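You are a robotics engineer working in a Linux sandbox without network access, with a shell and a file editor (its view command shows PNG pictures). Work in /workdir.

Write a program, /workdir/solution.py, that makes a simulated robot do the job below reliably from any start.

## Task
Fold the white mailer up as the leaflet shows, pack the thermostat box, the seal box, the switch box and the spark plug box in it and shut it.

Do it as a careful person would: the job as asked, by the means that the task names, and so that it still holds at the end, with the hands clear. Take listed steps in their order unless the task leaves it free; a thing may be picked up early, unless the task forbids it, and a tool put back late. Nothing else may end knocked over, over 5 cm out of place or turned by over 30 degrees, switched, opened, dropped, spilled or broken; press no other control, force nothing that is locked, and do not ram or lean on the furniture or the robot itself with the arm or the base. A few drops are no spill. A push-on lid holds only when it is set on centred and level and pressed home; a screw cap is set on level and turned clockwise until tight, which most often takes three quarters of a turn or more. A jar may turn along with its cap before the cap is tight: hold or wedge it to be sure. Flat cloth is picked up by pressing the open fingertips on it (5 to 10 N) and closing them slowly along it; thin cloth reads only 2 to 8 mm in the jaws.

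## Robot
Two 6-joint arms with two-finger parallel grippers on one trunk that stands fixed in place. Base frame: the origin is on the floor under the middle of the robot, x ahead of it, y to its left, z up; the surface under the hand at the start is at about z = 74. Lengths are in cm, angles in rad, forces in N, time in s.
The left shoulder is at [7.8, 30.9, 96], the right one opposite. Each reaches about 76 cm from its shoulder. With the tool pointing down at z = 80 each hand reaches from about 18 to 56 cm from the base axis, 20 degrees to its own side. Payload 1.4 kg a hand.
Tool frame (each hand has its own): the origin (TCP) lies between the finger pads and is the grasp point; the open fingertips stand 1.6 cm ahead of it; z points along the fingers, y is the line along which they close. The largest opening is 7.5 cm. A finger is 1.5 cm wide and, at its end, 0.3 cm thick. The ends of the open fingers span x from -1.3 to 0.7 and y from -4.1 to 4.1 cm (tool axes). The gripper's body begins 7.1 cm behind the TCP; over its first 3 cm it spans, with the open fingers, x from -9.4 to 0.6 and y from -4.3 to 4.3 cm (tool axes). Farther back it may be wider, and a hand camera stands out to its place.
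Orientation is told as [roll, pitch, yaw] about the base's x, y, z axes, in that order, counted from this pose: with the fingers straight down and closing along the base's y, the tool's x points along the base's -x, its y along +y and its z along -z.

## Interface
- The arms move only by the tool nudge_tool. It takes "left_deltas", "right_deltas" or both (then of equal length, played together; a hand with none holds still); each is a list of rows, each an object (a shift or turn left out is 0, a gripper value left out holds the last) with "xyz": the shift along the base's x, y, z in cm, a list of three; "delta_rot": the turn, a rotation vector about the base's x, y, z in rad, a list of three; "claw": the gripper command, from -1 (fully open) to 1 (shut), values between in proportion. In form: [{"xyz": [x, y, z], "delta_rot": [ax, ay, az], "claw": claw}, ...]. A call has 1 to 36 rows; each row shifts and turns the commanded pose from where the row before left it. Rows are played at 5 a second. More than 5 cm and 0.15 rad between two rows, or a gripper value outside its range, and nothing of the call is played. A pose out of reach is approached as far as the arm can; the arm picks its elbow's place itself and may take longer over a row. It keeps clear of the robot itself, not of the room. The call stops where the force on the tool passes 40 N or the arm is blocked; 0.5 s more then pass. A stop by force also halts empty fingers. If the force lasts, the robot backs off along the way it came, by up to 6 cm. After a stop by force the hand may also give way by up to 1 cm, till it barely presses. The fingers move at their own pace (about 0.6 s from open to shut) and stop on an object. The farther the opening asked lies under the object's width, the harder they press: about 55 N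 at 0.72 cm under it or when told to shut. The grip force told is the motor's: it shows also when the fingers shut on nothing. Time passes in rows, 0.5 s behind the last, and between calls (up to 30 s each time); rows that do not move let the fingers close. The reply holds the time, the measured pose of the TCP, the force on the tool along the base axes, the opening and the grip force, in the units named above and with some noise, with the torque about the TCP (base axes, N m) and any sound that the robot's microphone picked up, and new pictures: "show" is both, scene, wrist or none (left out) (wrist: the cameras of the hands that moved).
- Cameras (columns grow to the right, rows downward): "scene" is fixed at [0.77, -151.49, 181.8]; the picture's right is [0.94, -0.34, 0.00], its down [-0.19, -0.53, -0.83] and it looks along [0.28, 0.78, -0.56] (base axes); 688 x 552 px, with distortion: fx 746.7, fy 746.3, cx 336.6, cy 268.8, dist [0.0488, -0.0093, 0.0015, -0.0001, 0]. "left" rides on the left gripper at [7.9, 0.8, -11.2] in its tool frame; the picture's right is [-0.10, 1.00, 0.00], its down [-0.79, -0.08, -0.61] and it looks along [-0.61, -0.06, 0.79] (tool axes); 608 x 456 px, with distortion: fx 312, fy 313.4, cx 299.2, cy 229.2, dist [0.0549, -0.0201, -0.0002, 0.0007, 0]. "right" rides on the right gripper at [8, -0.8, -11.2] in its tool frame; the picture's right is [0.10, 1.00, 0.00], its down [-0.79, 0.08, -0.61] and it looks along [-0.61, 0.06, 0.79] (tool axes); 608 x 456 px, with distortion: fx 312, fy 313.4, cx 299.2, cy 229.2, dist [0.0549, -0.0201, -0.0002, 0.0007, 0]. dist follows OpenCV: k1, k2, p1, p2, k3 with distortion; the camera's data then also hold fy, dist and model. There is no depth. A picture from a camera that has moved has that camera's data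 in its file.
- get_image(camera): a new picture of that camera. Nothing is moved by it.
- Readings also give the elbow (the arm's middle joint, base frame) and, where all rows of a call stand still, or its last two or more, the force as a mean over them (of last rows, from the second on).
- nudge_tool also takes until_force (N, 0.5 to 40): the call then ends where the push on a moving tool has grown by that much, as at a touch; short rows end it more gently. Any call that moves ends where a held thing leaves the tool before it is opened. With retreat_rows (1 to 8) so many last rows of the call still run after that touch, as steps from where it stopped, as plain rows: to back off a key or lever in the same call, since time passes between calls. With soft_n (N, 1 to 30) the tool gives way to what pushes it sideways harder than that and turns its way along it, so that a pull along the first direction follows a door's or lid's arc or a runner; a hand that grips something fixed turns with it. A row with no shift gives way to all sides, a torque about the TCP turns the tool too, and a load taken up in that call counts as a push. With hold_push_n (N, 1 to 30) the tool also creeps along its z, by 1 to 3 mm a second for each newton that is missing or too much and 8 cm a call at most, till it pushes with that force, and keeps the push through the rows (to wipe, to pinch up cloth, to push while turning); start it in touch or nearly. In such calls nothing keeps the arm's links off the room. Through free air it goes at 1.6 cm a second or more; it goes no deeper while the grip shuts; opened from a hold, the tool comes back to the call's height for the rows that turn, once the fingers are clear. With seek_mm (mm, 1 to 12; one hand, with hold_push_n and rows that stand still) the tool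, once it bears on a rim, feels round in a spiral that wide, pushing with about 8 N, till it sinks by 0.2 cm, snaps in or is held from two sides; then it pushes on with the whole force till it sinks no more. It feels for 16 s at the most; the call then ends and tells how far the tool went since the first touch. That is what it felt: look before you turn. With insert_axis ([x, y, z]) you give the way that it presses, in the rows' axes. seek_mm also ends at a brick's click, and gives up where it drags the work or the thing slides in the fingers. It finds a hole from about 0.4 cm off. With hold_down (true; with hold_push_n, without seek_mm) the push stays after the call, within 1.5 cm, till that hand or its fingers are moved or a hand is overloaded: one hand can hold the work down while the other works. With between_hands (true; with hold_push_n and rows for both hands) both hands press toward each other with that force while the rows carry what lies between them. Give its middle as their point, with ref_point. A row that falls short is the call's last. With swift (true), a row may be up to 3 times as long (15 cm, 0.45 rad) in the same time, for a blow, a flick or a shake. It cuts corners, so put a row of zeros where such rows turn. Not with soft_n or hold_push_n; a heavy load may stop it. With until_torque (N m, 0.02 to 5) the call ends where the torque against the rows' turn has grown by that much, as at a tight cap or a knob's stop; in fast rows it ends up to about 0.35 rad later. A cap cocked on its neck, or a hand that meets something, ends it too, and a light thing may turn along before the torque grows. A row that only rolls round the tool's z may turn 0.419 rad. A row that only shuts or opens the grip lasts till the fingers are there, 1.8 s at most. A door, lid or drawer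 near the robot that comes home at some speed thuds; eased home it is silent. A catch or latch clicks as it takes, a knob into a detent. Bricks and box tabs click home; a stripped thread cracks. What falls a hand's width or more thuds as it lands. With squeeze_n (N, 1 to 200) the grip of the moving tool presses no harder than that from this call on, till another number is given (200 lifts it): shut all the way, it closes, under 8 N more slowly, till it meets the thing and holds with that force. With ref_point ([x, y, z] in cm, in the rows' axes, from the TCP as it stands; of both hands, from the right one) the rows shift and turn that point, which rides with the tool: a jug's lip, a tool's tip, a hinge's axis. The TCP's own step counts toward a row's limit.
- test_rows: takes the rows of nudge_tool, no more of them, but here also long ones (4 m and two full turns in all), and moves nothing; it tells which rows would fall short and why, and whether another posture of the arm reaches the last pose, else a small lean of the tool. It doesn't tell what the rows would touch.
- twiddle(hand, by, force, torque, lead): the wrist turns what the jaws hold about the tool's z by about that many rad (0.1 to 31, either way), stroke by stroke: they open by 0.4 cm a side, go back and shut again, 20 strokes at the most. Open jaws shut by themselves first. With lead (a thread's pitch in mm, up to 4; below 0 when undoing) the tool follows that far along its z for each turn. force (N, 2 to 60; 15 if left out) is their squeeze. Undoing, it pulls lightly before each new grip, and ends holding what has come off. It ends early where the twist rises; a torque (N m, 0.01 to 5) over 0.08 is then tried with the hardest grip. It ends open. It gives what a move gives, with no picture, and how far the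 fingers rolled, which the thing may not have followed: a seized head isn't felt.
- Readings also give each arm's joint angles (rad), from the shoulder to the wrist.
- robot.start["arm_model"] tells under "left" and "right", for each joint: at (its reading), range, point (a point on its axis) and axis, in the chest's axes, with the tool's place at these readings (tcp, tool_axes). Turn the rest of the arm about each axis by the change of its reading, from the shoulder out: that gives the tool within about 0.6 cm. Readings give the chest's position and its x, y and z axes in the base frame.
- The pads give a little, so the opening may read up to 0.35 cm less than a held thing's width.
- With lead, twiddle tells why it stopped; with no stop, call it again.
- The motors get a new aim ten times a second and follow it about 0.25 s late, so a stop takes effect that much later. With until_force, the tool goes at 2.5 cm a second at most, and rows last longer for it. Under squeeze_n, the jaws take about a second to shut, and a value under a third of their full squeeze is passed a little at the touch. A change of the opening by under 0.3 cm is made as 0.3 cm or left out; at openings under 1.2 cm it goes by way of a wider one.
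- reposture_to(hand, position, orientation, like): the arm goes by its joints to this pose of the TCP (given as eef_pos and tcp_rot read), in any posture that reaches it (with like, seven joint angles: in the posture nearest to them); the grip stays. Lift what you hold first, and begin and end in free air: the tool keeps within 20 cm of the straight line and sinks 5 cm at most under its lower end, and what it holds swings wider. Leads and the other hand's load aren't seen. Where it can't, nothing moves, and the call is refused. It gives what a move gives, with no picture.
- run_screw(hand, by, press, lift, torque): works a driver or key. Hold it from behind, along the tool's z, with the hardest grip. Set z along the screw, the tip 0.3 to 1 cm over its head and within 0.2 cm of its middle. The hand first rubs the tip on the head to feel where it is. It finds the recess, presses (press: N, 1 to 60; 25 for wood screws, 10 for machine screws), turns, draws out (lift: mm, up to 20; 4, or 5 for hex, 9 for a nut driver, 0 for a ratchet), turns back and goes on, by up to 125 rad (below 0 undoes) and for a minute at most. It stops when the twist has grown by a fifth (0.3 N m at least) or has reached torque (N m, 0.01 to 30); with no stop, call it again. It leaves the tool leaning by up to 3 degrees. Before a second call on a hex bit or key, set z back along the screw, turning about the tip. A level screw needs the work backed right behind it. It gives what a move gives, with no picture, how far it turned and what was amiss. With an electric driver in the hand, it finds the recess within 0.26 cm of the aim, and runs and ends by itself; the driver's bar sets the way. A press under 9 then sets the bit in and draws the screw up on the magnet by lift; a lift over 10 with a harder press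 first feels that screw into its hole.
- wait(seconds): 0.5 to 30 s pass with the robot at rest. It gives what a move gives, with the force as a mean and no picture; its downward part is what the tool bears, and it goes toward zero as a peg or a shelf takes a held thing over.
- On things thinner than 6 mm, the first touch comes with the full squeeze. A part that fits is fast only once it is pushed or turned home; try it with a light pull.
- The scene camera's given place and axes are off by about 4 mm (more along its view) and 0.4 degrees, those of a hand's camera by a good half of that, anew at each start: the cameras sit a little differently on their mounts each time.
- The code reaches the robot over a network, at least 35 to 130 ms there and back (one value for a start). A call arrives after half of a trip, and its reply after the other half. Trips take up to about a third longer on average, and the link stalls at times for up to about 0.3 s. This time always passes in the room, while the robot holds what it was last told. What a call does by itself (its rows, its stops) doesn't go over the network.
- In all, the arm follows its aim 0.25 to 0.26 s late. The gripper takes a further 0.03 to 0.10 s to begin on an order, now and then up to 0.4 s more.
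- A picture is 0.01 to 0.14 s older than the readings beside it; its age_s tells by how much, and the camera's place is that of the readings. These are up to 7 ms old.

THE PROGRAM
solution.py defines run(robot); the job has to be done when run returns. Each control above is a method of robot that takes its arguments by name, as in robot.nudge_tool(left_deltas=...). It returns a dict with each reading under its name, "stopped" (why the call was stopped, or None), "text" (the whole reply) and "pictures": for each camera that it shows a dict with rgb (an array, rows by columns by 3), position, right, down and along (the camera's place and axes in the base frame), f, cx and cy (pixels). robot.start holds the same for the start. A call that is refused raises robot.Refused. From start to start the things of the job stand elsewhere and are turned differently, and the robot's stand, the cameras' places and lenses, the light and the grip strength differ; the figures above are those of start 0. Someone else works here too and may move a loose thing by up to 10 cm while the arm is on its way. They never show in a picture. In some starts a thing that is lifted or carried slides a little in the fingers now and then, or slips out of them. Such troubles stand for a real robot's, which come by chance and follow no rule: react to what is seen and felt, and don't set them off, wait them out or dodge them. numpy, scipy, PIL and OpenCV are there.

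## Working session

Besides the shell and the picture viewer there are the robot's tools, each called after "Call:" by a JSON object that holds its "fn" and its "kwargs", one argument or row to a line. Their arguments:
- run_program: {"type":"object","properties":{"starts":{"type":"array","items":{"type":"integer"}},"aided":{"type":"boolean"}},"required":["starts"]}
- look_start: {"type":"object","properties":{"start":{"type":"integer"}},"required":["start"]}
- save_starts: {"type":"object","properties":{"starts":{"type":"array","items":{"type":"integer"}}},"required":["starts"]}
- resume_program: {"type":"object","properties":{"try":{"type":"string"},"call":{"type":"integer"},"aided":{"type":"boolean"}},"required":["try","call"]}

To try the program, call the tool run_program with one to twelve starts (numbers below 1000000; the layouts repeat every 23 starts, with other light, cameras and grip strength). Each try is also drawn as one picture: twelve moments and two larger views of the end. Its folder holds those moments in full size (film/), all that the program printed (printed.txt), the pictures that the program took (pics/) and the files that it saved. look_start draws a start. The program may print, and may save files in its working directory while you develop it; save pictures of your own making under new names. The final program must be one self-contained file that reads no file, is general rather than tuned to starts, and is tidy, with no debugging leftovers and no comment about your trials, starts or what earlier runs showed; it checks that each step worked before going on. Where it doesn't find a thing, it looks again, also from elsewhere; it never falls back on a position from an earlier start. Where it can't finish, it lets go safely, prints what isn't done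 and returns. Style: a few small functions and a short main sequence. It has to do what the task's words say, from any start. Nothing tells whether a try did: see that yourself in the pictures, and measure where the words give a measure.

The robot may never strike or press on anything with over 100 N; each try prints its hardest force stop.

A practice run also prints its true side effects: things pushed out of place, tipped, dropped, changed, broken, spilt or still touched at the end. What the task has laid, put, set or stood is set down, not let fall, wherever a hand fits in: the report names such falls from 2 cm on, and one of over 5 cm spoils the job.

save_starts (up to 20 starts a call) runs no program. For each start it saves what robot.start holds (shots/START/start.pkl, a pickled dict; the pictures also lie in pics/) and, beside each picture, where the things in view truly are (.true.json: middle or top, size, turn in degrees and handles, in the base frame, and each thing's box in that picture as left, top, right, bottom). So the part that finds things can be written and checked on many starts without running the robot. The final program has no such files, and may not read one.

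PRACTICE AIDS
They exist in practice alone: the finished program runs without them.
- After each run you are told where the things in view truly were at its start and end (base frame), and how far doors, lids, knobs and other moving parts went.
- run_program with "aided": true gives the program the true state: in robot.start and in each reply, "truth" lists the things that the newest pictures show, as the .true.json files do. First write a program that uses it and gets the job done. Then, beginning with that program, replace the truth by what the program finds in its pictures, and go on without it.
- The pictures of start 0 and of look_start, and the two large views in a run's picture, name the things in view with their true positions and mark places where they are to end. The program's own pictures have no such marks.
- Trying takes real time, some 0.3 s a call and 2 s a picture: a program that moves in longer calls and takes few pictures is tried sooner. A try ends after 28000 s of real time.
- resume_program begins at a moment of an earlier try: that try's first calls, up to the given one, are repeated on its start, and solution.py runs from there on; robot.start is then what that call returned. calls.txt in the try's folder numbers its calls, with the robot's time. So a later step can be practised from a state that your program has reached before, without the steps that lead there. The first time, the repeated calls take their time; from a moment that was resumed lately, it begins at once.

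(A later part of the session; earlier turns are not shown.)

```bash
cd /workdir && cat src/3_see.py
```

```text
# ---------------------------------------------------------------- seeing

def turning(axis, point):
    """How a unit turn moves [x, y, z, 1]."""
    K = np.cross(np.eye(3), axis)
    return np.c_[K, -K @ point]


def sliding(axis):
    return np.c_[np.zeros((3, 3)), axis]


def grown(mask):
    return cv2.dilate(np.uint8(mask), np.ones((7, 7))) > 0


def rim(faces, eye, spacing):
    """Points on the silhouette of convex faces, the outward normals there and each one's face."""
    points, normals, owners, cones = [], [], [], []
    for k, face in enumerate(faces):
        ends = np.roll(face, -1, 0)
        inward = np.cross(face - eye, ends - eye)
        inward *= np.sign(inward[0] @ (face.mean(0) - eye)) / np.linalg.norm(inward, axis=1)[:, None]
        counts = np.rint(np.linalg.norm(ends - face, axis=1) / spacing).astype(int)
        shares = np.concatenate([(np.arange(n) + 0.5) / max(n, 1) for n in counts])[:, None]
        points.append(np.repeat(face, counts, 0) + shares * np.repeat(ends - face, counts, 0))
        normals.append(-np.repeat(inward, counts, 0))
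        owners.append(np.full(len(shares), k))
        cones.append(inward)
    points, normals, owners = map(np.concatenate, (points, normals, owners))

    def covered(P):
        return np.any([((P - eye) @ cone.T > 0).all(1) for cone in cones], 0)

    keep = covered(points - 0.25 * normals) & ~covered(points + 0.25 * normals)
    return points[keep], normals[keep], owners[keep]


class View:
    """A hand camera's picture as two tints, counted from the table's, with the hands blanked out."""

    def __init__(self, arm, picture):
        self.arm, self.q, self.terms = arm, arm.q, arm.error_terms(arm.q)
        self.f = picture['f']
        self.lens = V(picture['f'], picture['fy']), V(picture['cx'], picture['cy']), picture['dist']
        rgb = cv2.GaussianBlur(np.asarray(picture['rgb'], np.float32), (0, 0), 0.8)
        r, g, b = rgb.transpose(2, 0, 1)
        blue, green, light = (b - r) / (b + r + 10), (2 * g - r - b) / (2 * g + r + b + 20), rgb.max(2)
        height, width = self.shape = light.shape
        gripper = np.percentile(light[-height // 15:, width // 3:-width // 3], 95)
        usual = np.median(light[:height // 2])
        dark = (light < min(1.3 * gripper, 0.6 * usual)) & (blue < 0.15) & (abs(green) < 0.09)
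        self.locate(arm.errors)
        if arm.table_tint is None:
            table = self.table(35, 65, 50) & ~grown(dark)
            table &= blue < np.percentile(blue[table], 15) + 0.03
            arm.table_tint = np.median(blue[table]), np.median(green[table])
        blue, self.green = blue - arm.table_tint[0], green - arm.table_tint[1]
        shadow = (cv2.blur(blue, (5, 5)) < 0.05) & (light > 0.27 * usual)
        hidden = grown(cv2.morphologyEx(np.uint8(dark & ~shadow), cv2.MORPH_OPEN, np.ones((5, 5))))
        stuff = np.clip((np.hypot(blue - 0.01, 1.3 * self.green) - 0.03) / 0.09, 0, 1)
        self.stuff = np.where(hidden, np.nan, cv2.morphologyEx(stuff, cv2.MORPH_CLOSE, np.ones((3, 3))))
        self.blue = np.where(hidden, np.nan, blue)
        printed = grown((self.blue > 0.33) | (abs(self.green) > 0.08))
        self.card = np.where(printed, np.nan, np.clip((self.blue - 0.01) / 0.11, -0.1, 1.2))

    def locate(self, errors, wobble=np.zeros(6)):
        """Place the camera; returns how each error would move what it sees."""
        T, points, axes = self.arm.chain(self.q + (errors[:3] * self.terms).sum(0))
        shift = (errors[3] + wobble) * V(0.1, 0.1, 0.1, 0.001, 0.001, 0.001)
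        self.pose = T @ self.arm.mount @ frame(shift[:3], rotation(shift[3:]))
        self.eye = self.pose[:3, 3]
        joints = np.array([turning(axis, point) for axis, point in zip(axes, points)])
        mount = [0.1 * sliding(axis) for axis in self.pose[:3, :3].T]
        mount += [0.001 * turning(axis, self.eye) for axis in self.pose[:3, :3].T]
        return -np.concatenate([*(self.terms[:, :, None, None] * joints), mount])

    def pixels(self, points):
        focal, centre, (k1, k2, p1, p2, _) = self.lens
        P = tf(inv(self.pose), points)
        x, y = np.moveaxis(np.clip(P[..., :2] / np.maximum(P[..., 2:], 1e-3), -1.5, 1.5), -1, 0)
        rr = x * x + y * y
        gain = 1 + k1 * rr + k2 * rr * rr
        u = centre[0] + focal[0] * (x * gain + 2 * p1 * x * y + p2 * (rr + 2 * x * x))
        v = centre[1] + focal[1] * (y * gain + 2 * p2 * x * y + p1 * (rr + 2 * y * y))
        return np.stack([u, v], -1).astype(np.float32)

    def sample(self, image, points):
        """The image's values at an array of rows of points; nan where they are not seen."""
        return cv2.remap(image, self.pixels(points), None, cv2.INTER_LINEAR,
                         borderMode=cv2.BORDER_CONSTANT, borderValue=np.nan)

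    def cover(self, faces):
        mask = np.zeros(self.shape, np.uint8)
        for face in faces:
            cv2.fillConvexPoly(mask, np.rint(self.pixels(face)).astype(np.int32), 1)
        return mask > 0

    def table(self, near, far, side):
        return self.cover([V([x, y, TABLE], [x + 10, y, TABLE], [x + 10, y + 20, TABLE], [x, y + 20, TABLE])
                           for x in range(near, far, 10) for y in range(-side, side, 20)])

    def agreement(self, faces):
        """How much more card than table these faces cover, in square cm at 40 cm."""
        card = self.card[self.cover(faces) & self.table(20, 80, 70)]
        return np.nansum(np.clip(2 * card - 1, -1, 1)) * (40 / self.f) ** 2

    def ground(self, pixel, height):
        """The point at a height over the table that a pixel shows."""
        focal, centre, distortion = self.lens
        x, y = cv2.undistortPoints(((pixel - centre) / focal)[None], np.eye(3), V(*distortion)).ravel()
        ray = self.pose[:3, :3] @ V(x, y, 1)
        return self.eye + ray * (TABLE + height - self.eye[2]) / min(ray[2], -1e-3)

    def outline(self, faces, spacing):
        """The part of a silhouette that stands against the table or the floor."""
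        points, normals, owners = rim(faces, self.eye, spacing)
        rays = points - self.eye
        behind = self.eye + rays * (TABLE - self.eye[2]) / np.minimum(rays[:, 2:], -1e-3)
        keep = (behind[:, 0] < 80) & (np.abs(behind[:, 1]) < 70)
        return points[keep], normals[keep], owners[keep]

    def search(self, image, shape, place, reach, step, turns, spacing):
        """The score and the place (x, y, yaw) at which a shape's outline best parts the image."""
        line = np.arange(-round(reach / step), round(reach / step) + 1) * step
        shifts = np.array([(x, y, 0) for x in line for y in line])
        best = 0.0, place
        for turn in turns:
            points, normals, _ = self.outline(shape(place + V(0, 0, turn), self.eye), spacing)
            if len(points):
                points, across = points + shifts[:, None], max(0.8 * step, 0.2) * normals
                contrast = self.sample(image, points - across) - self.sample(image, points + across)
                scores = np.nansum(contrast, 1) / (0.5 * np.isfinite(contrast).sum(1) + 0.5 * len(normals))
                scores *= 1 - 0.05 * np.linalg.norm(shifts, axis=1) / reach - 0.02 * abs(turn) / max(turns)
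                k = scores.argmax()
                if scores[k] > best[0]:
                    best = scores[k], place + shifts[k] + V(0, 0, turn)
        return best

    def edges(self, points, across, reach):
        """How many steps along across the card ends, whether it does, and whether that is in view."""
        steps = np.arange(-int(reach.max()) - 3, int(reach.max()) + 4)
        card = self.sample(self.card, points[:, None] + steps[:, None] * across[:, None])
        drop, steps = card[:, :-4] - card[:, 4:], steps[2:-2]
        seen = np.isfinite(drop[:, len(steps) // 2])
        drop, far = np.nan_to_num(drop), np.abs(steps) / reach[:, None]
        k = np.clip((drop * (1 - 0.4 * far ** 2) * (far <= 1)).argmax(1), 1, len(steps) - 2)
        before, peak, after = (drop[np.arange(len(k)), k + i] for i in (-1, 0, 1))
        fine = np.clip(0.5 * (after - before) / np.maximum(2 * peak - before - after, 1e-3), -1, 1)
        return steps[k] + fine, seen & (peak > 0.2) & (np.minimum(before, after) > 0), seen


class Mailer:
    """The mailer's place and crease angles, estimated together with the errors of both arms.

    The frame is mirrored as needed, so that the side being worked on is the +x side.
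    """

    ERRORS = np.r_[np.zeros(6), 0, 0.7, 0.9, 4, 1.5, 0, np.full(6, -1.3), np.zeros(6)]
    SPREAD = np.r_[15, 15, 15, 20, 20, 40, 0.01, 0.6, 0.7, 3, 2, 2, np.full(6, 1.2), 2, 2, 2, 4, 4, 4]
    WOBBLE = V(0.5, 0.5, 0.5, 1.5, 1.5, 1.5)
    PLACE, ANGLES = slice(48, 51), slice(51, -6)

    def __init__(self, arms):
        self.arms, self.mirror, self.locked_sides = arms, WORLD, 0
        self.angle, self.doubt = dict.fromkeys(FLAPS, 0.0), dict.fromkeys(FLAPS, 0.2)
        self.cov = np.diag(np.r_[self.SPREAD, self.SPREAD, 100, 100, 100] ** 2)
        self.adopt(np.r_[self.ERRORS, self.ERRORS, 45, 0, 0])

    def adopt(self, state):
        self.state = state[:51]
        for arm, errors in zip(self.arms, state[:48].reshape(2, 4, 6)):
            arm.errors = errors

    @property
    def place(self):
        return self.state[self.PLACE]

    @property
    def pose(self):
        return planar(*self.place) @ self.mirror

    def crease(self, name):
        return self.pose @ crease(name, folded(self.angle))

    def face(self, direction):
        """Let the frame's +x point this way."""
        if self.pose[:3, 0] @ direction < 0:
            self.mirror, swap = self.mirror @ MIRROR, str.maketrans('+-', '-+')
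            self.angle, self.doubt = ({name: table[name.translate(swap)] for name in FLAPS}
                                      for table in (self.angle, self.doubt))

    def expect(self, angles, doubt=5):
        self.angle.update(angles)
        self.doubt.update(dict.fromkeys(angles, doubt))

    def touched(self, shift=0.5, place=None):
        """Allow for a push by so many cm, or towards a new place."""
        self.cov[self.PLACE, self.PLACE] += np.diag(V(shift, shift, 5 * shift) ** 2)
        if place is not None:
            self.state[self.PLACE] = place

    def faces(self, place, eye, angles=None):
        """Of each panel, the side that is turned to the eye."""
        pose, faces = planar(*place) @ self.mirror, []
        for name, T in folded(angles or self.angle).items():
            z = THICK * (tf(inv(pose @ T), eye)[2] > THICK / 2)
            faces.append(tf(pose @ T, [(x, y, z) for x, y in PANELS[name][3]]))
        return faces

    def motions(self, view, state):
        """Place the camera; returns how each unknown would move the panels in its view."""
        index = self.arms.index(view.arm)
        camera = view.locate(state[:48].reshape(2, 4, 6)[index], state[-6:])
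        pose = planar(*state[self.PLACE]) @ self.mirror
        places = folded(dict(zip(FLAPS, state[self.ANGLES])))
        creases = [pose @ crease(name, places) for name in FLAPS]
        return np.concatenate([
            camera * (index == 0), camera * (index == 1),
            [sliding(V(1, 0, 0)), sliding(V(0, 1, 0)), turning(V(0, 0, D), pose[:3, 3])],
            [turning(np.cross(C[:3, 0], C[:3, 2]) * D, C[:3, 3]) for C in creases], camera[-6:]])

    def fit(self, view, place, cov):
        """Fit the outline, from this place on: the share of it that is found, the state and its covariance."""
        doubts = V(*(self.doubt[name] for name in FLAPS))
        prior = np.r_[self.state, [self.angle[name] for name in FLAPS], np.zeros(6)]
        known = np.linalg.inv(block_diag(cov, np.diag(np.r_[doubts, self.WOBBLE] ** 2)))
        moves = np.array([[panel in carried_by(name) for name in FLAPS] for panel in PANELS])
        state = prior.copy()
        state[self.PLACE] = place
        for radius in (14, 12, 10, 8, 6, 5, 4, 3, 3, 3):
            motions = self.motions(view, state)
            faces = self.faces(state[self.PLACE], view.eye, dict(zip(FLAPS, state[self.ANGLES])))
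            points, normals, owners = view.outline(faces, 0.4)
            if len(points) < 40:
                return 0, None, None
            unit = np.maximum(np.linalg.norm(points - view.eye, axis=1) / view.f, 0.07)[:, None]
            J = np.einsum('ni,kij,nj->nk', normals / unit, motions, np.c_[points, np.ones(len(points))])
            J[:, self.ANGLES] *= moves[owners]
            loose = np.linalg.norm(J[:, self.ANGLES] * doubts, axis=1)
            reach = np.minimum(radius + loose * (radius - 3) / 6, 40)
            offsets, found, seen = view.edges(points, normals * unit, reach)
            weighted = J.T * (found / (1 + (3 * offsets / reach) ** 2) / 2 ** 2)
            information = known + weighted @ J
            state = state + np.linalg.solve(information, weighted @ offsets - known @ (state - prior))
        share = (found & (np.abs(offsets) < 2)).sum() / (seen.sum() + 20)
        return share, state, np.linalg.inv(information)

    def update(self, view):
        """Correct the estimate by a view; looks farther round if the mailer is not where it was."""
        share, state, cov = self.fit(view, self.place, self.cov)
        if share < 0.6:
            view.locate(view.arm.errors)
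            lost = self.cov[48, 48] > 20 ** 2
            reach, turns = (26, range(-180, 181, 10)) if lost else (12, range(-30, 31, 6))
            place = view.search(view.card, self.faces, self.place, reach, 2, turns, 1.2)[1]
            place = view.search(view.card, self.faces, place, 2, 0.7, range(-8, 9, 2), 1.0)[1]
            here, there = (view.agreement(self.faces(p, view.eye)) for p in (self.place, place))
            far = self.fit(view, place, self.cov + np.diag(np.r_[np.zeros(48), 1e3, 1e3, 1e5]))
            if far[0] > max(share + 0.12, 0.5) and there > here:
                share, state, cov = far
        if share < 0.4:
            return False
        self.adopt(state)
        self.cov = cov[:51, :51]
        self.angle = dict(zip(FLAPS, state[self.ANGLES]))
        return True

    def missing(self, view):
        """Whether the view shows bare table where the mailer should be."""
        view.locate(view.arm.errors)
        card = view.card[view.cover(self.faces(self.place, view.eye)) & view.table(20, 80, 70)]
        return np.sum(card < 0.12) > 0.12 * np.isfinite(card).sum()

    def judge(self, views, flap):
        """Give up the expected angle of a flap if another one explains both the areas and the edges better."""
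        def area(angle):
            return sum(view.agreement(self.faces(self.place, view.eye, self.angle | {flap: angle})) for view in views)

        def edges(angle):
            self.angle[flap] = angle
            return sum(self.fit(view, self.place, self.cov)[0] for view in views)

        expected = self.angle[flap]
        least = area(expected) + 6
        best = self.angle[flap] = max([expected, *(a for a in range(-70, 121, 10) if area(a) > least)], key=edges)
        if best != expected:
            self.expect({flap: best}, 8)
        return best != expected

    def see(self, views, flaps=()):
        found = any([self.update(view) for view in views])
        if any([self.judge(views, flap) for flap in flaps]):
            found = any([self.update(view) for view in views])
        return found


class Box:
    """One of the things to pack: length, width and height, its tint, and its place (x, y, yaw)."""

    def __init__(self, name, size, tinted, spot, lean=38):
        self.name, self.size, self.tinted, self.spot, self.lean = name, V(*size), tinted, spot, lean
        self.radius, self.place = np.hypot(*size[:2]) / 2, V(0, 0, 0)
        self.period = 90 if size[0] - size[1] < 0.5 else 180  # the turn after which it looks the same

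    def faces(self, place, eye=None):
        corners = [(x, y, z) for x in (-0.5, 0.5) for y in (-0.5, 0.5) for z in (0, 1)]
        corners = tf(planar(*place), corners * self.size)
        sides = (0, 1, 3, 2), (4, 5, 7, 6), (0, 1, 5, 4), (2, 3, 7, 6), (1, 3, 7, 5)
        return [corners[list(side)] for side in sides]

    def patches(self, view, height):
        """Middles of the patches of this box's tint, at a height over the table."""
        mask = cv2.morphologyEx(self.tinted(view.blue, view.green).astype(np.uint8), cv2.MORPH_CLOSE, np.ones((9, 9)))
        _, _, stats, middles = cv2.connectedComponentsWithStats(mask)
        return [view.ground(middle, height) for middle, area in zip(middles[1:], stats[1:, 4]) if area > 60]

    def near(self, view):
        """Whether its tint shows at its place, as it does even if the box leans on something."""
        return any(np.linalg.norm(p[:2] - self.place[:2]) < self.radius for p in self.patches(view, self.size[2]))

    def find(self, views, least=0.56):
        """Take the place on the table where the box's outline fits best, if it fits anywhere."""
        best = least, None
        for view in views:
            view.locate(view.arm.errors)
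            for x, y, _ in self.patches(view, 0.7 * self.size[2]):
                if 15 < x < 76 and abs(y) < 62:
                    _, place = view.search(view.stuff, self.faces, V(x, y, 0), 2.5, 0.5, range(-90, 91, 10), 0.6)
                    found = view.search(view.stuff, self.faces, place, 0.6, 0.12, range(-8, 9, 2), 0.3)
                    best = max(best, found, key=lambda pair: pair[0])
        if best[1] is None:
            return False
        self.place = best[1] + V(0, 0, self.period * round((self.place[2] - best[1][2]) / self.period))
        return True
```

```bash
cd /workdir && cat src/4_room.py src/7_main.py
```

```text
# ---------------------------------------------------------------- finding things and making room

HOME = (34, -22, 25), aim(40, 5)
FRONT_VIEW = (31, -23.5, 26), aim(12, 11)
LOOKOUTS = [HOME, FRONT_VIEW, ((42, -28, 24), aim(80, 0) @ Rx(8))]
SIDE_VIEWS = [((28, -36, 23), aim(-5, 0)), ((38, -22, 23), aim(-35, 0))]
CALIBRATION = [((33, -14, 20), aim(30, 0)), ((42, -16, 18), aim(100, 0)), ((40, -25, 14), aim(90, 45)),
               ((38, -14, 12), aim(90, 55, -90)), ((36, -8, 12), aim(0, 30)), ((36, -8, 14), aim(90, 28)),
               ((34, -6, 20), aim(-30, 0))]
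WORK_ZONES = [(18, 70, -18, 18), (29, 51, -38, 38), (33, 49, 0, 46)]  # x and y ranges, the lid towards +y
TRAY = V(40.5, 0, -90)


def lookout(arm, pose=HOME):
    return Step(arm.own, *pose, w=0)


def go_home(bot, *arms):
    bot.travel({arm: lookout(arm) for arm in arms or bot.arms})


def rise(bot, arms, height):
    """Take the load off and lift the fingertips straight up to a height."""
    starts = {arm: here(arm) for arm in arms}
    for arm in arms:
        arm.bias = np.zeros(6)
    bot.both({arm: [step, lifted(step, max(0, TABLE + height - step.T[2, 3]))]
              for arm, step in starts.items()}, speed=11, rest=0)


def look(bot, mailer, *flaps):
    """See where the mailer is, and how these flaps stand; from elsewhere too, if need be."""
    for pose in [FRONT_VIEW if mailer.angle['back'] > 35 else HOME] + LOOKOUTS:
        views = scan(bot, bot.arms, [pose])
        if mailer.see(views, flaps):
            return views
        mailer.touched(30)
    raise Stuck('the mailer is not to be seen')


def check_place(bot, mailer, arm):
    """Correct the mailer's place by a close view, and stop if it has been moved."""
    before, view = mailer.pose, bot.view(arm)
    mailer.touched(0.1)
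    lost = not mailer.update(view) and mailer.missing(view) and not bot.retrying
    if lost or np.any(V(*gap(before, mailer.pose)) > (3, 12 * D)):
        raise Stuck('the mailer is not where it was')


def approach(bot, mailer, arm, hover):
    """Go to the pose that hover gives, and again if the mailer is then seen a little elsewhere."""
    for _ in range(3):
        step = hover()
        bot.travel({arm: step})
        check_place(bot, mailer, arm)
        if gap(step.T, hover().T)[0] < 1.5:
            return


def survey(bot, mailer):
    """See the flat blank from many poses, which calibrates the arms."""
    look(bot, mailer)
    for arm in bot.arms:
        for pose in CALIBRATION:
            bot.travel({arm: lookout(arm, pose)})
            mailer.update(bot.view(arm))
        go_home(bot, arm)


def scan(bot, arms, poses):
    views = []
    for pose in poses:
        bot.travel({arm: lookout(arm, pose) for arm in arms})
        views += [bot.view(arm) for arm in arms]
    return views


def find(bot, boxes):
    """Find these boxes on the table; returns the views that it took."""
    views = scan(bot, bot.arms, SIDE_VIEWS)
    if not all([box.find(views) for box in boxes]):
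        views += scan(bot, bot.arms, LOOKOUTS)
        for box in boxes:
            if not box.find(views):
                raise Stuck(f'the {box.name} is not to be seen')
    return views


def nearest_arm(bot, box):
    return bot.left if box.place[1] > 0 else bot.right


def box_grip(place, R, z=0.8, back=0, **options):
    return Step(planar(*place), V(0, 0, z) - back * R[:, 2] * (1, 1, 0), R, **options)


def reaches(arm, mailer, place, R):
    """Whether the arm gets to a box here, with its camera clear of the trunk and of a standing lid."""
    x, y, _ = tf(box_grip(place, R).T, [9, 0, -13.5])
    return (x > 19.5 and (abs(y) > 18 or mailer.angle['back'] < 35)
            and all(arm.solve(box_grip(place, R, *where).T, 0.02) is not None for where in ((0.8, 0), (9.5, 0), (9, 7))))


def grasps(arm, mailer, box, leans, period):
    """Tool axes, in the box's frame, with which the arm can take it."""
    headings = sorted(range(0, 360, period), key=lambda heading: abs(wrap(box.place[2] + heading - arm.bearing(box.place))))
    holds = [aim(heading, lean) for lean in leans for heading in headings]
    return [R for R in holds if reaches(arm, mailer, box.place, R)]


def pick(bot, arm, box, R):
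    """Take a box with these tool axes in its frame, and lift it a little."""
    hover, width = box_grip(box.place, R, 9, 7, w=OPEN), box.size @ np.abs(R[:, 1])
    bot.travel({arm: hover})
    view = bot.view(arm)
    there = box.find([view], 0.42) or bot.retrying and box.near(view)
    if not there or np.any(V(*gap(hover.T, box_grip(box.place, R, 9, 7).T)) > (2.5, 0.3)):
        return False
    bot.move(arm, box_grip(box.place, R, 5, 1, w=width + 2.6), box_grip(box.place, R), speed=7, free=True)
    bot.grip(arm, 0, squeeze=10)
    if abs(arm.opening - width) > 0.8:
        raise Stuck(f'the {box.name} is not in the fingers')
    arm.taken_at = box_grip(box.place, R)
    rise(bot, [arm], 5)
    return True


def release(bot, arm, by=1.1):
    arm.taken_at = None
    bot.grip(arm, min(OPEN, arm.opening + by))


def set_down(bot, arm, grip):
    bot.travel({arm: lifted(grip, 4.2)}, speed=14)
    bot.move(arm, lifted(grip, -0.05), speed=5)
    release(bot, arm, 2.6)
    rise(bot, [arm], 9)


def work_place(mailer):
    """The flat blank is worked on with the lid to that side which is nearer."""
    side = np.sign(np.cos(mailer.place[2] * D))
    return V(39.5, 3 * side, mailer.place[2] + wrap(90 - 90 * side - mailer.place[2]))


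def on_the_way(mailer, point, margin):
    """Whether the blank passes within margin of a point as it is slid to its place."""
    for share in np.linspace(0, 1, 12):
        place = mailer.place + share * (work_place(mailer) - mailer.place)
        x, y, _ = tf(inv(planar(*place)), [*point[:2], TABLE])
        if any(cv2.pointPolygonTest(np.float32(outline), (x, y), True) > -margin
               for *_, outline in PANELS.values()):
            return True
    return False


def depth_in_work_zone(mailer, point, margin):
    x, y = point[0], point[1] * np.sign(work_place(mailer)[1])
    return max(0, *(min(x - x0, x1 - x, y - y0, y1 - y) + margin for x0, x1, y0, y1 in WORK_ZONES))


def clear_radius(views, point):
    """How far round a point the table is seen to be bare."""
    radii = np.arange(0, 12.0, 0.5)
    rings = np.array([[[point[0] + r * np.cos(t), point[1] + r * np.sin(t), TABLE]
                       for t in np.arange(48) * np.pi / 24] for r in radii])
    bare = np.any([view.sample(view.stuff, rings) < 0.5 for view in views], 0)
    return radii[np.argmax(np.r_[bare.mean(1)[:-1] < 0.97, True])]


def park(bot, mailer, box, views, dislike):
    """Set a box down on a bare spot that is little disliked, turned so that it can be packed."""
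    arm, spots = nearest_arm(bot, box), []
    for x in range(37, 64, 2):
        for y in range(-47, -14, 2):
            p = tf(arm.own, [x, y, 0])
            room = clear_radius(views, p) - box.radius
            if room > 1.2:
                spots.append((dislike(p) - min(room, 3) + x / 4, V(p[0], p[1], arm.bearing(p))))
    holds = grasps(arm, mailer, box, (25, 40, 10, -5), 90 if box.size[0] < 6.5 else 180)
    for _, spot in sorted(spots, key=lambda spot: spot[0]):
        for R, turn in itertools.product(holds, (0, 180, 25, -25, 155, -155)):
            if (reaches(arm, mailer, spot + V(0, 0, turn), R)
                    and reaches(arm, mailer, spot, aim(wrap(2 * turn) / 2, box.lean))):
                if not pick(bot, arm, box, R):
                    return False
                box.place = spot + V(0, 0, turn)
                set_down(bot, arm, box_grip(box.place, R))
                return True
    raise Stuck(f'there is no room for the {box.name}')


def make_room(bot, mailer, boxes, sliding):
    """Park the boxes that are in the way of the sliding blank, or else, once, of the folding hands."""
    def dislike(box, p, margin):
        depth = depth_in_work_zone(mailer, p, box.radius + margin - 2)
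        return 100 * on_the_way(mailer, p, box.radius + margin) + min(45, 8 * (depth > 0) + 5 * depth)

    borne = dict.fromkeys(boxes, 50 * sliding)
    for _ in range(8):
        views = find(bot, boxes)
        box = next((box for box in boxes if dislike(box, box.place, 1) > borne[box]), None)
        if box is None:
            return
        if park(bot, mailer, box, views, lambda p: dislike(box, p, 2)):
            borne[box] = 50
    raise Stuck('the boxes are in the way')


def drag(bot, mailer, place):
    """Slide the flat blank under the shut fingertips of both hands."""
    start, end = planar(*mailer.place), planar(*place)
    across = between(start, end, 0.5)[1, :3]
    spots = {arm: way * min(12.5, 9.3 / max(-way[1], 0.01)) + V(0, 0, THICK)
             for arm, way in zip(bot.arms, (across, -across))}

    def at(arm, share, z=0, press=0, pull=0):
        p, ahead = (tf(between(start, end, s), spots[arm]) for s in (share, share + 0.01))
        lean = np.clip((np.linalg.norm((p - arm.points[0])[:2]) - 36) * 1.3, 5, 42)
        push = pull * (ahead - p) / np.linalg.norm(ahead - p) - V(0, 0, press)
        return Step(WORLD, p + V(0, 0, z), aim(arm.bearing(p), lean, -arm.bearing(p)), push, w=0)

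    bot.travel({arm: at(arm, 0, 7) for arm in spots})
    mailer.see([bot.view(arm) for arm in spots])
    if np.linalg.norm(start[:2, 3] - mailer.place[:2]) < 2:
        bot.both({arm: [at(arm, 0, 1), at(arm, 0), at(arm, 0, 0, 12)] for arm in spots}, speed=7, rest=0)
        for shares in (np.linspace(0, 0.9, 10), [1], [1]):
            bot.firmly({arm: [at(arm, share, 0, 12, 6) for share in shares] for arm in spots}, most=6, speed=7)
        rise(bot, bot.arms, 8)
        mailer.touched(3, place)


def position(bot, mailer, boxes):
    """Bring the blank to where both hands reach all of its flaps, with the boxes out of their way."""
    make_room(bot, mailer, boxes, sliding=True)
    for _ in range(7):
        look(bot, mailer)
        change = work_place(mailer) - mailer.place
        if np.all(np.abs(change) < (1.5, 2, 7)):
            return make_room(bot, mailer, boxes, sliding=False)
        drag(bot, mailer, mailer.place + change * min(1.05, 55 / (abs(change[2]) + 1)))
    raise Stuck('the blank does not slide to its place')
# ---------------------------------------------------------------- the job

def let_go(bot, arm):
    """Put back a box that is held, or let go of the card, and draw the hand back along its fingers."""
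    arm.bias = np.zeros(6)
    bot.move(arm, here(arm), rest=0)
    if arm.taken_at is not None:
        rise(bot, [arm], 9.5)
        set_down(bot, arm, arm.taken_at)
    elif arm.opening > 0.1:
        release(bot, arm, 2)
    tip = arm.tip(arm.goal)
    for back in (16, 12, 8, 4):
        away = Step(WORLD, tf(tip, [0, 0, -back]) + V(0, 0, back / 8), tip[:3, :3])
        if away.T[2, 3] < TABLE + 27 and arm.ik(away.T, arm.goal) is not None:
            return bot.move(arm, away, speed=8, rest=0)


def back_off(bot):
    """The hand that was at work leaves first, while the other still holds."""
    for arm in (bot.busy, bot.other(bot.busy)):
        with suppress(Stuck):
            let_go(bot, arm)


def put_in_place(bot, mailer, boxes):
    """Bring the mailer back if it has been moved, in the way that its state allows."""
    def off(place):
        return np.any(V(*gap(planar(*place), planar(*mailer.place))) > (2.8, 9 * D))

    if max(mailer.angle['+outer'], mailer.angle['-outer']) > 70:
        if off(TRAY) and mailer.angle['lid'] < 30:
            mirror = mailer.mirror
            work_from(mailer, bot.right)
            take_front(bot, mailer, bot.left)
            leave_front(bot, mailer, bot.left)
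            mailer.face((planar(*mailer.place) @ mirror)[:3, 0])
            look(bot, mailer)
    elif off(work_place(mailer)) and mailer.angle['back'] < 35:
        position(bot, mailer, boxes)
    elif off(work_place(mailer)) and mailer.angle['front'] < 70:
        arm = arms_of(bot, mailer.pose[:3, 1])[0]
        mailer.face(V(-1, 0, 0))
        take_tuck(bot, mailer, arm)
        bot.move(arm, here(arm), rest=0)
        mailer.touched(1, work_place(mailer))
        bot.move(arm, tuck_grip(mailer), speed=6)
        leave_tuck(bot, mailer, arm)
        look(bot, mailer)


def attempt(bot, mailer, boxes, step, *arguments):
    """Repeat a step until it tells that it worked."""
    trouble = 'it did not come out right'
    for count in range(4):
        bot.retrying = count > 0
        try:
            if step not in (survey, position):
                put_in_place(bot, mailer, boxes)
            if step(bot, mailer, *arguments) in (None, True):
                return
        except Stuck as error:
            trouble = error
            back_off(bot)
            mailer.touched(1)
            look(bot, mailer)
    raise Stuck(trouble)


def other_side(bot, mailer):
    mailer.face(-mailer.pose[:3, 0])


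def the_boxes():
    return [
        Box('thermostat box', (5.6, 5.2, 2.6), lambda blue, green: blue > 0.45, (3.5, 3.5, 0.9, 0.3)),
        Box('switch box', (5.8, 3.2, 2.6), lambda blue, green: (green < -0.14) & (blue < -0.1), (3, 3, 0.8, 0.3)),
        Box('seal box', (6, 4, 1.8), lambda blue, green: (green > 0.13) & (blue > 0), (4.3, 4.3, 1, 2.9)),
        Box('spark plug box', (8.5, 2.3, 2.3), lambda blue, green: (blue < -0.25) & (green > 0.06), (2.9, 2.1, 0.7, 2.9), 20)]


def job(bot, boxes):
    return [('find the mailer', survey), ('make room', position, boxes),
            ('fold the back wall', fold_back), ('fold the front wall', fold_front),
            ('fold the first side', fold_side, 1), ('turn to the other side', other_side),
            ('fold the second side', fold_side, 2),
            *[(f'pack the {box.name}', pack, box) for box in boxes],
            ('fold the left wing', fold_wing, bot.left), ('fold the right wing', fold_wing, bot.right),
            ('fold the tuck flap', fold_tuck, bot.left), ('shut the lid', shut, bot.left, boxes)]


def run(robot):
    bot, boxes = Bot(robot), the_boxes()
    mailer, steps = Mailer(bot.arms), job(bot, boxes)
    try:
        while steps:
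            attempt(bot, mailer, boxes, *steps[0][1:])
            steps.pop(0)
    except (Stuck, robot.Refused) as error:
        back_off(bot)
        print(f'Stopped: {error}. Not done:', ', '.join(step[0] for step in steps))
```

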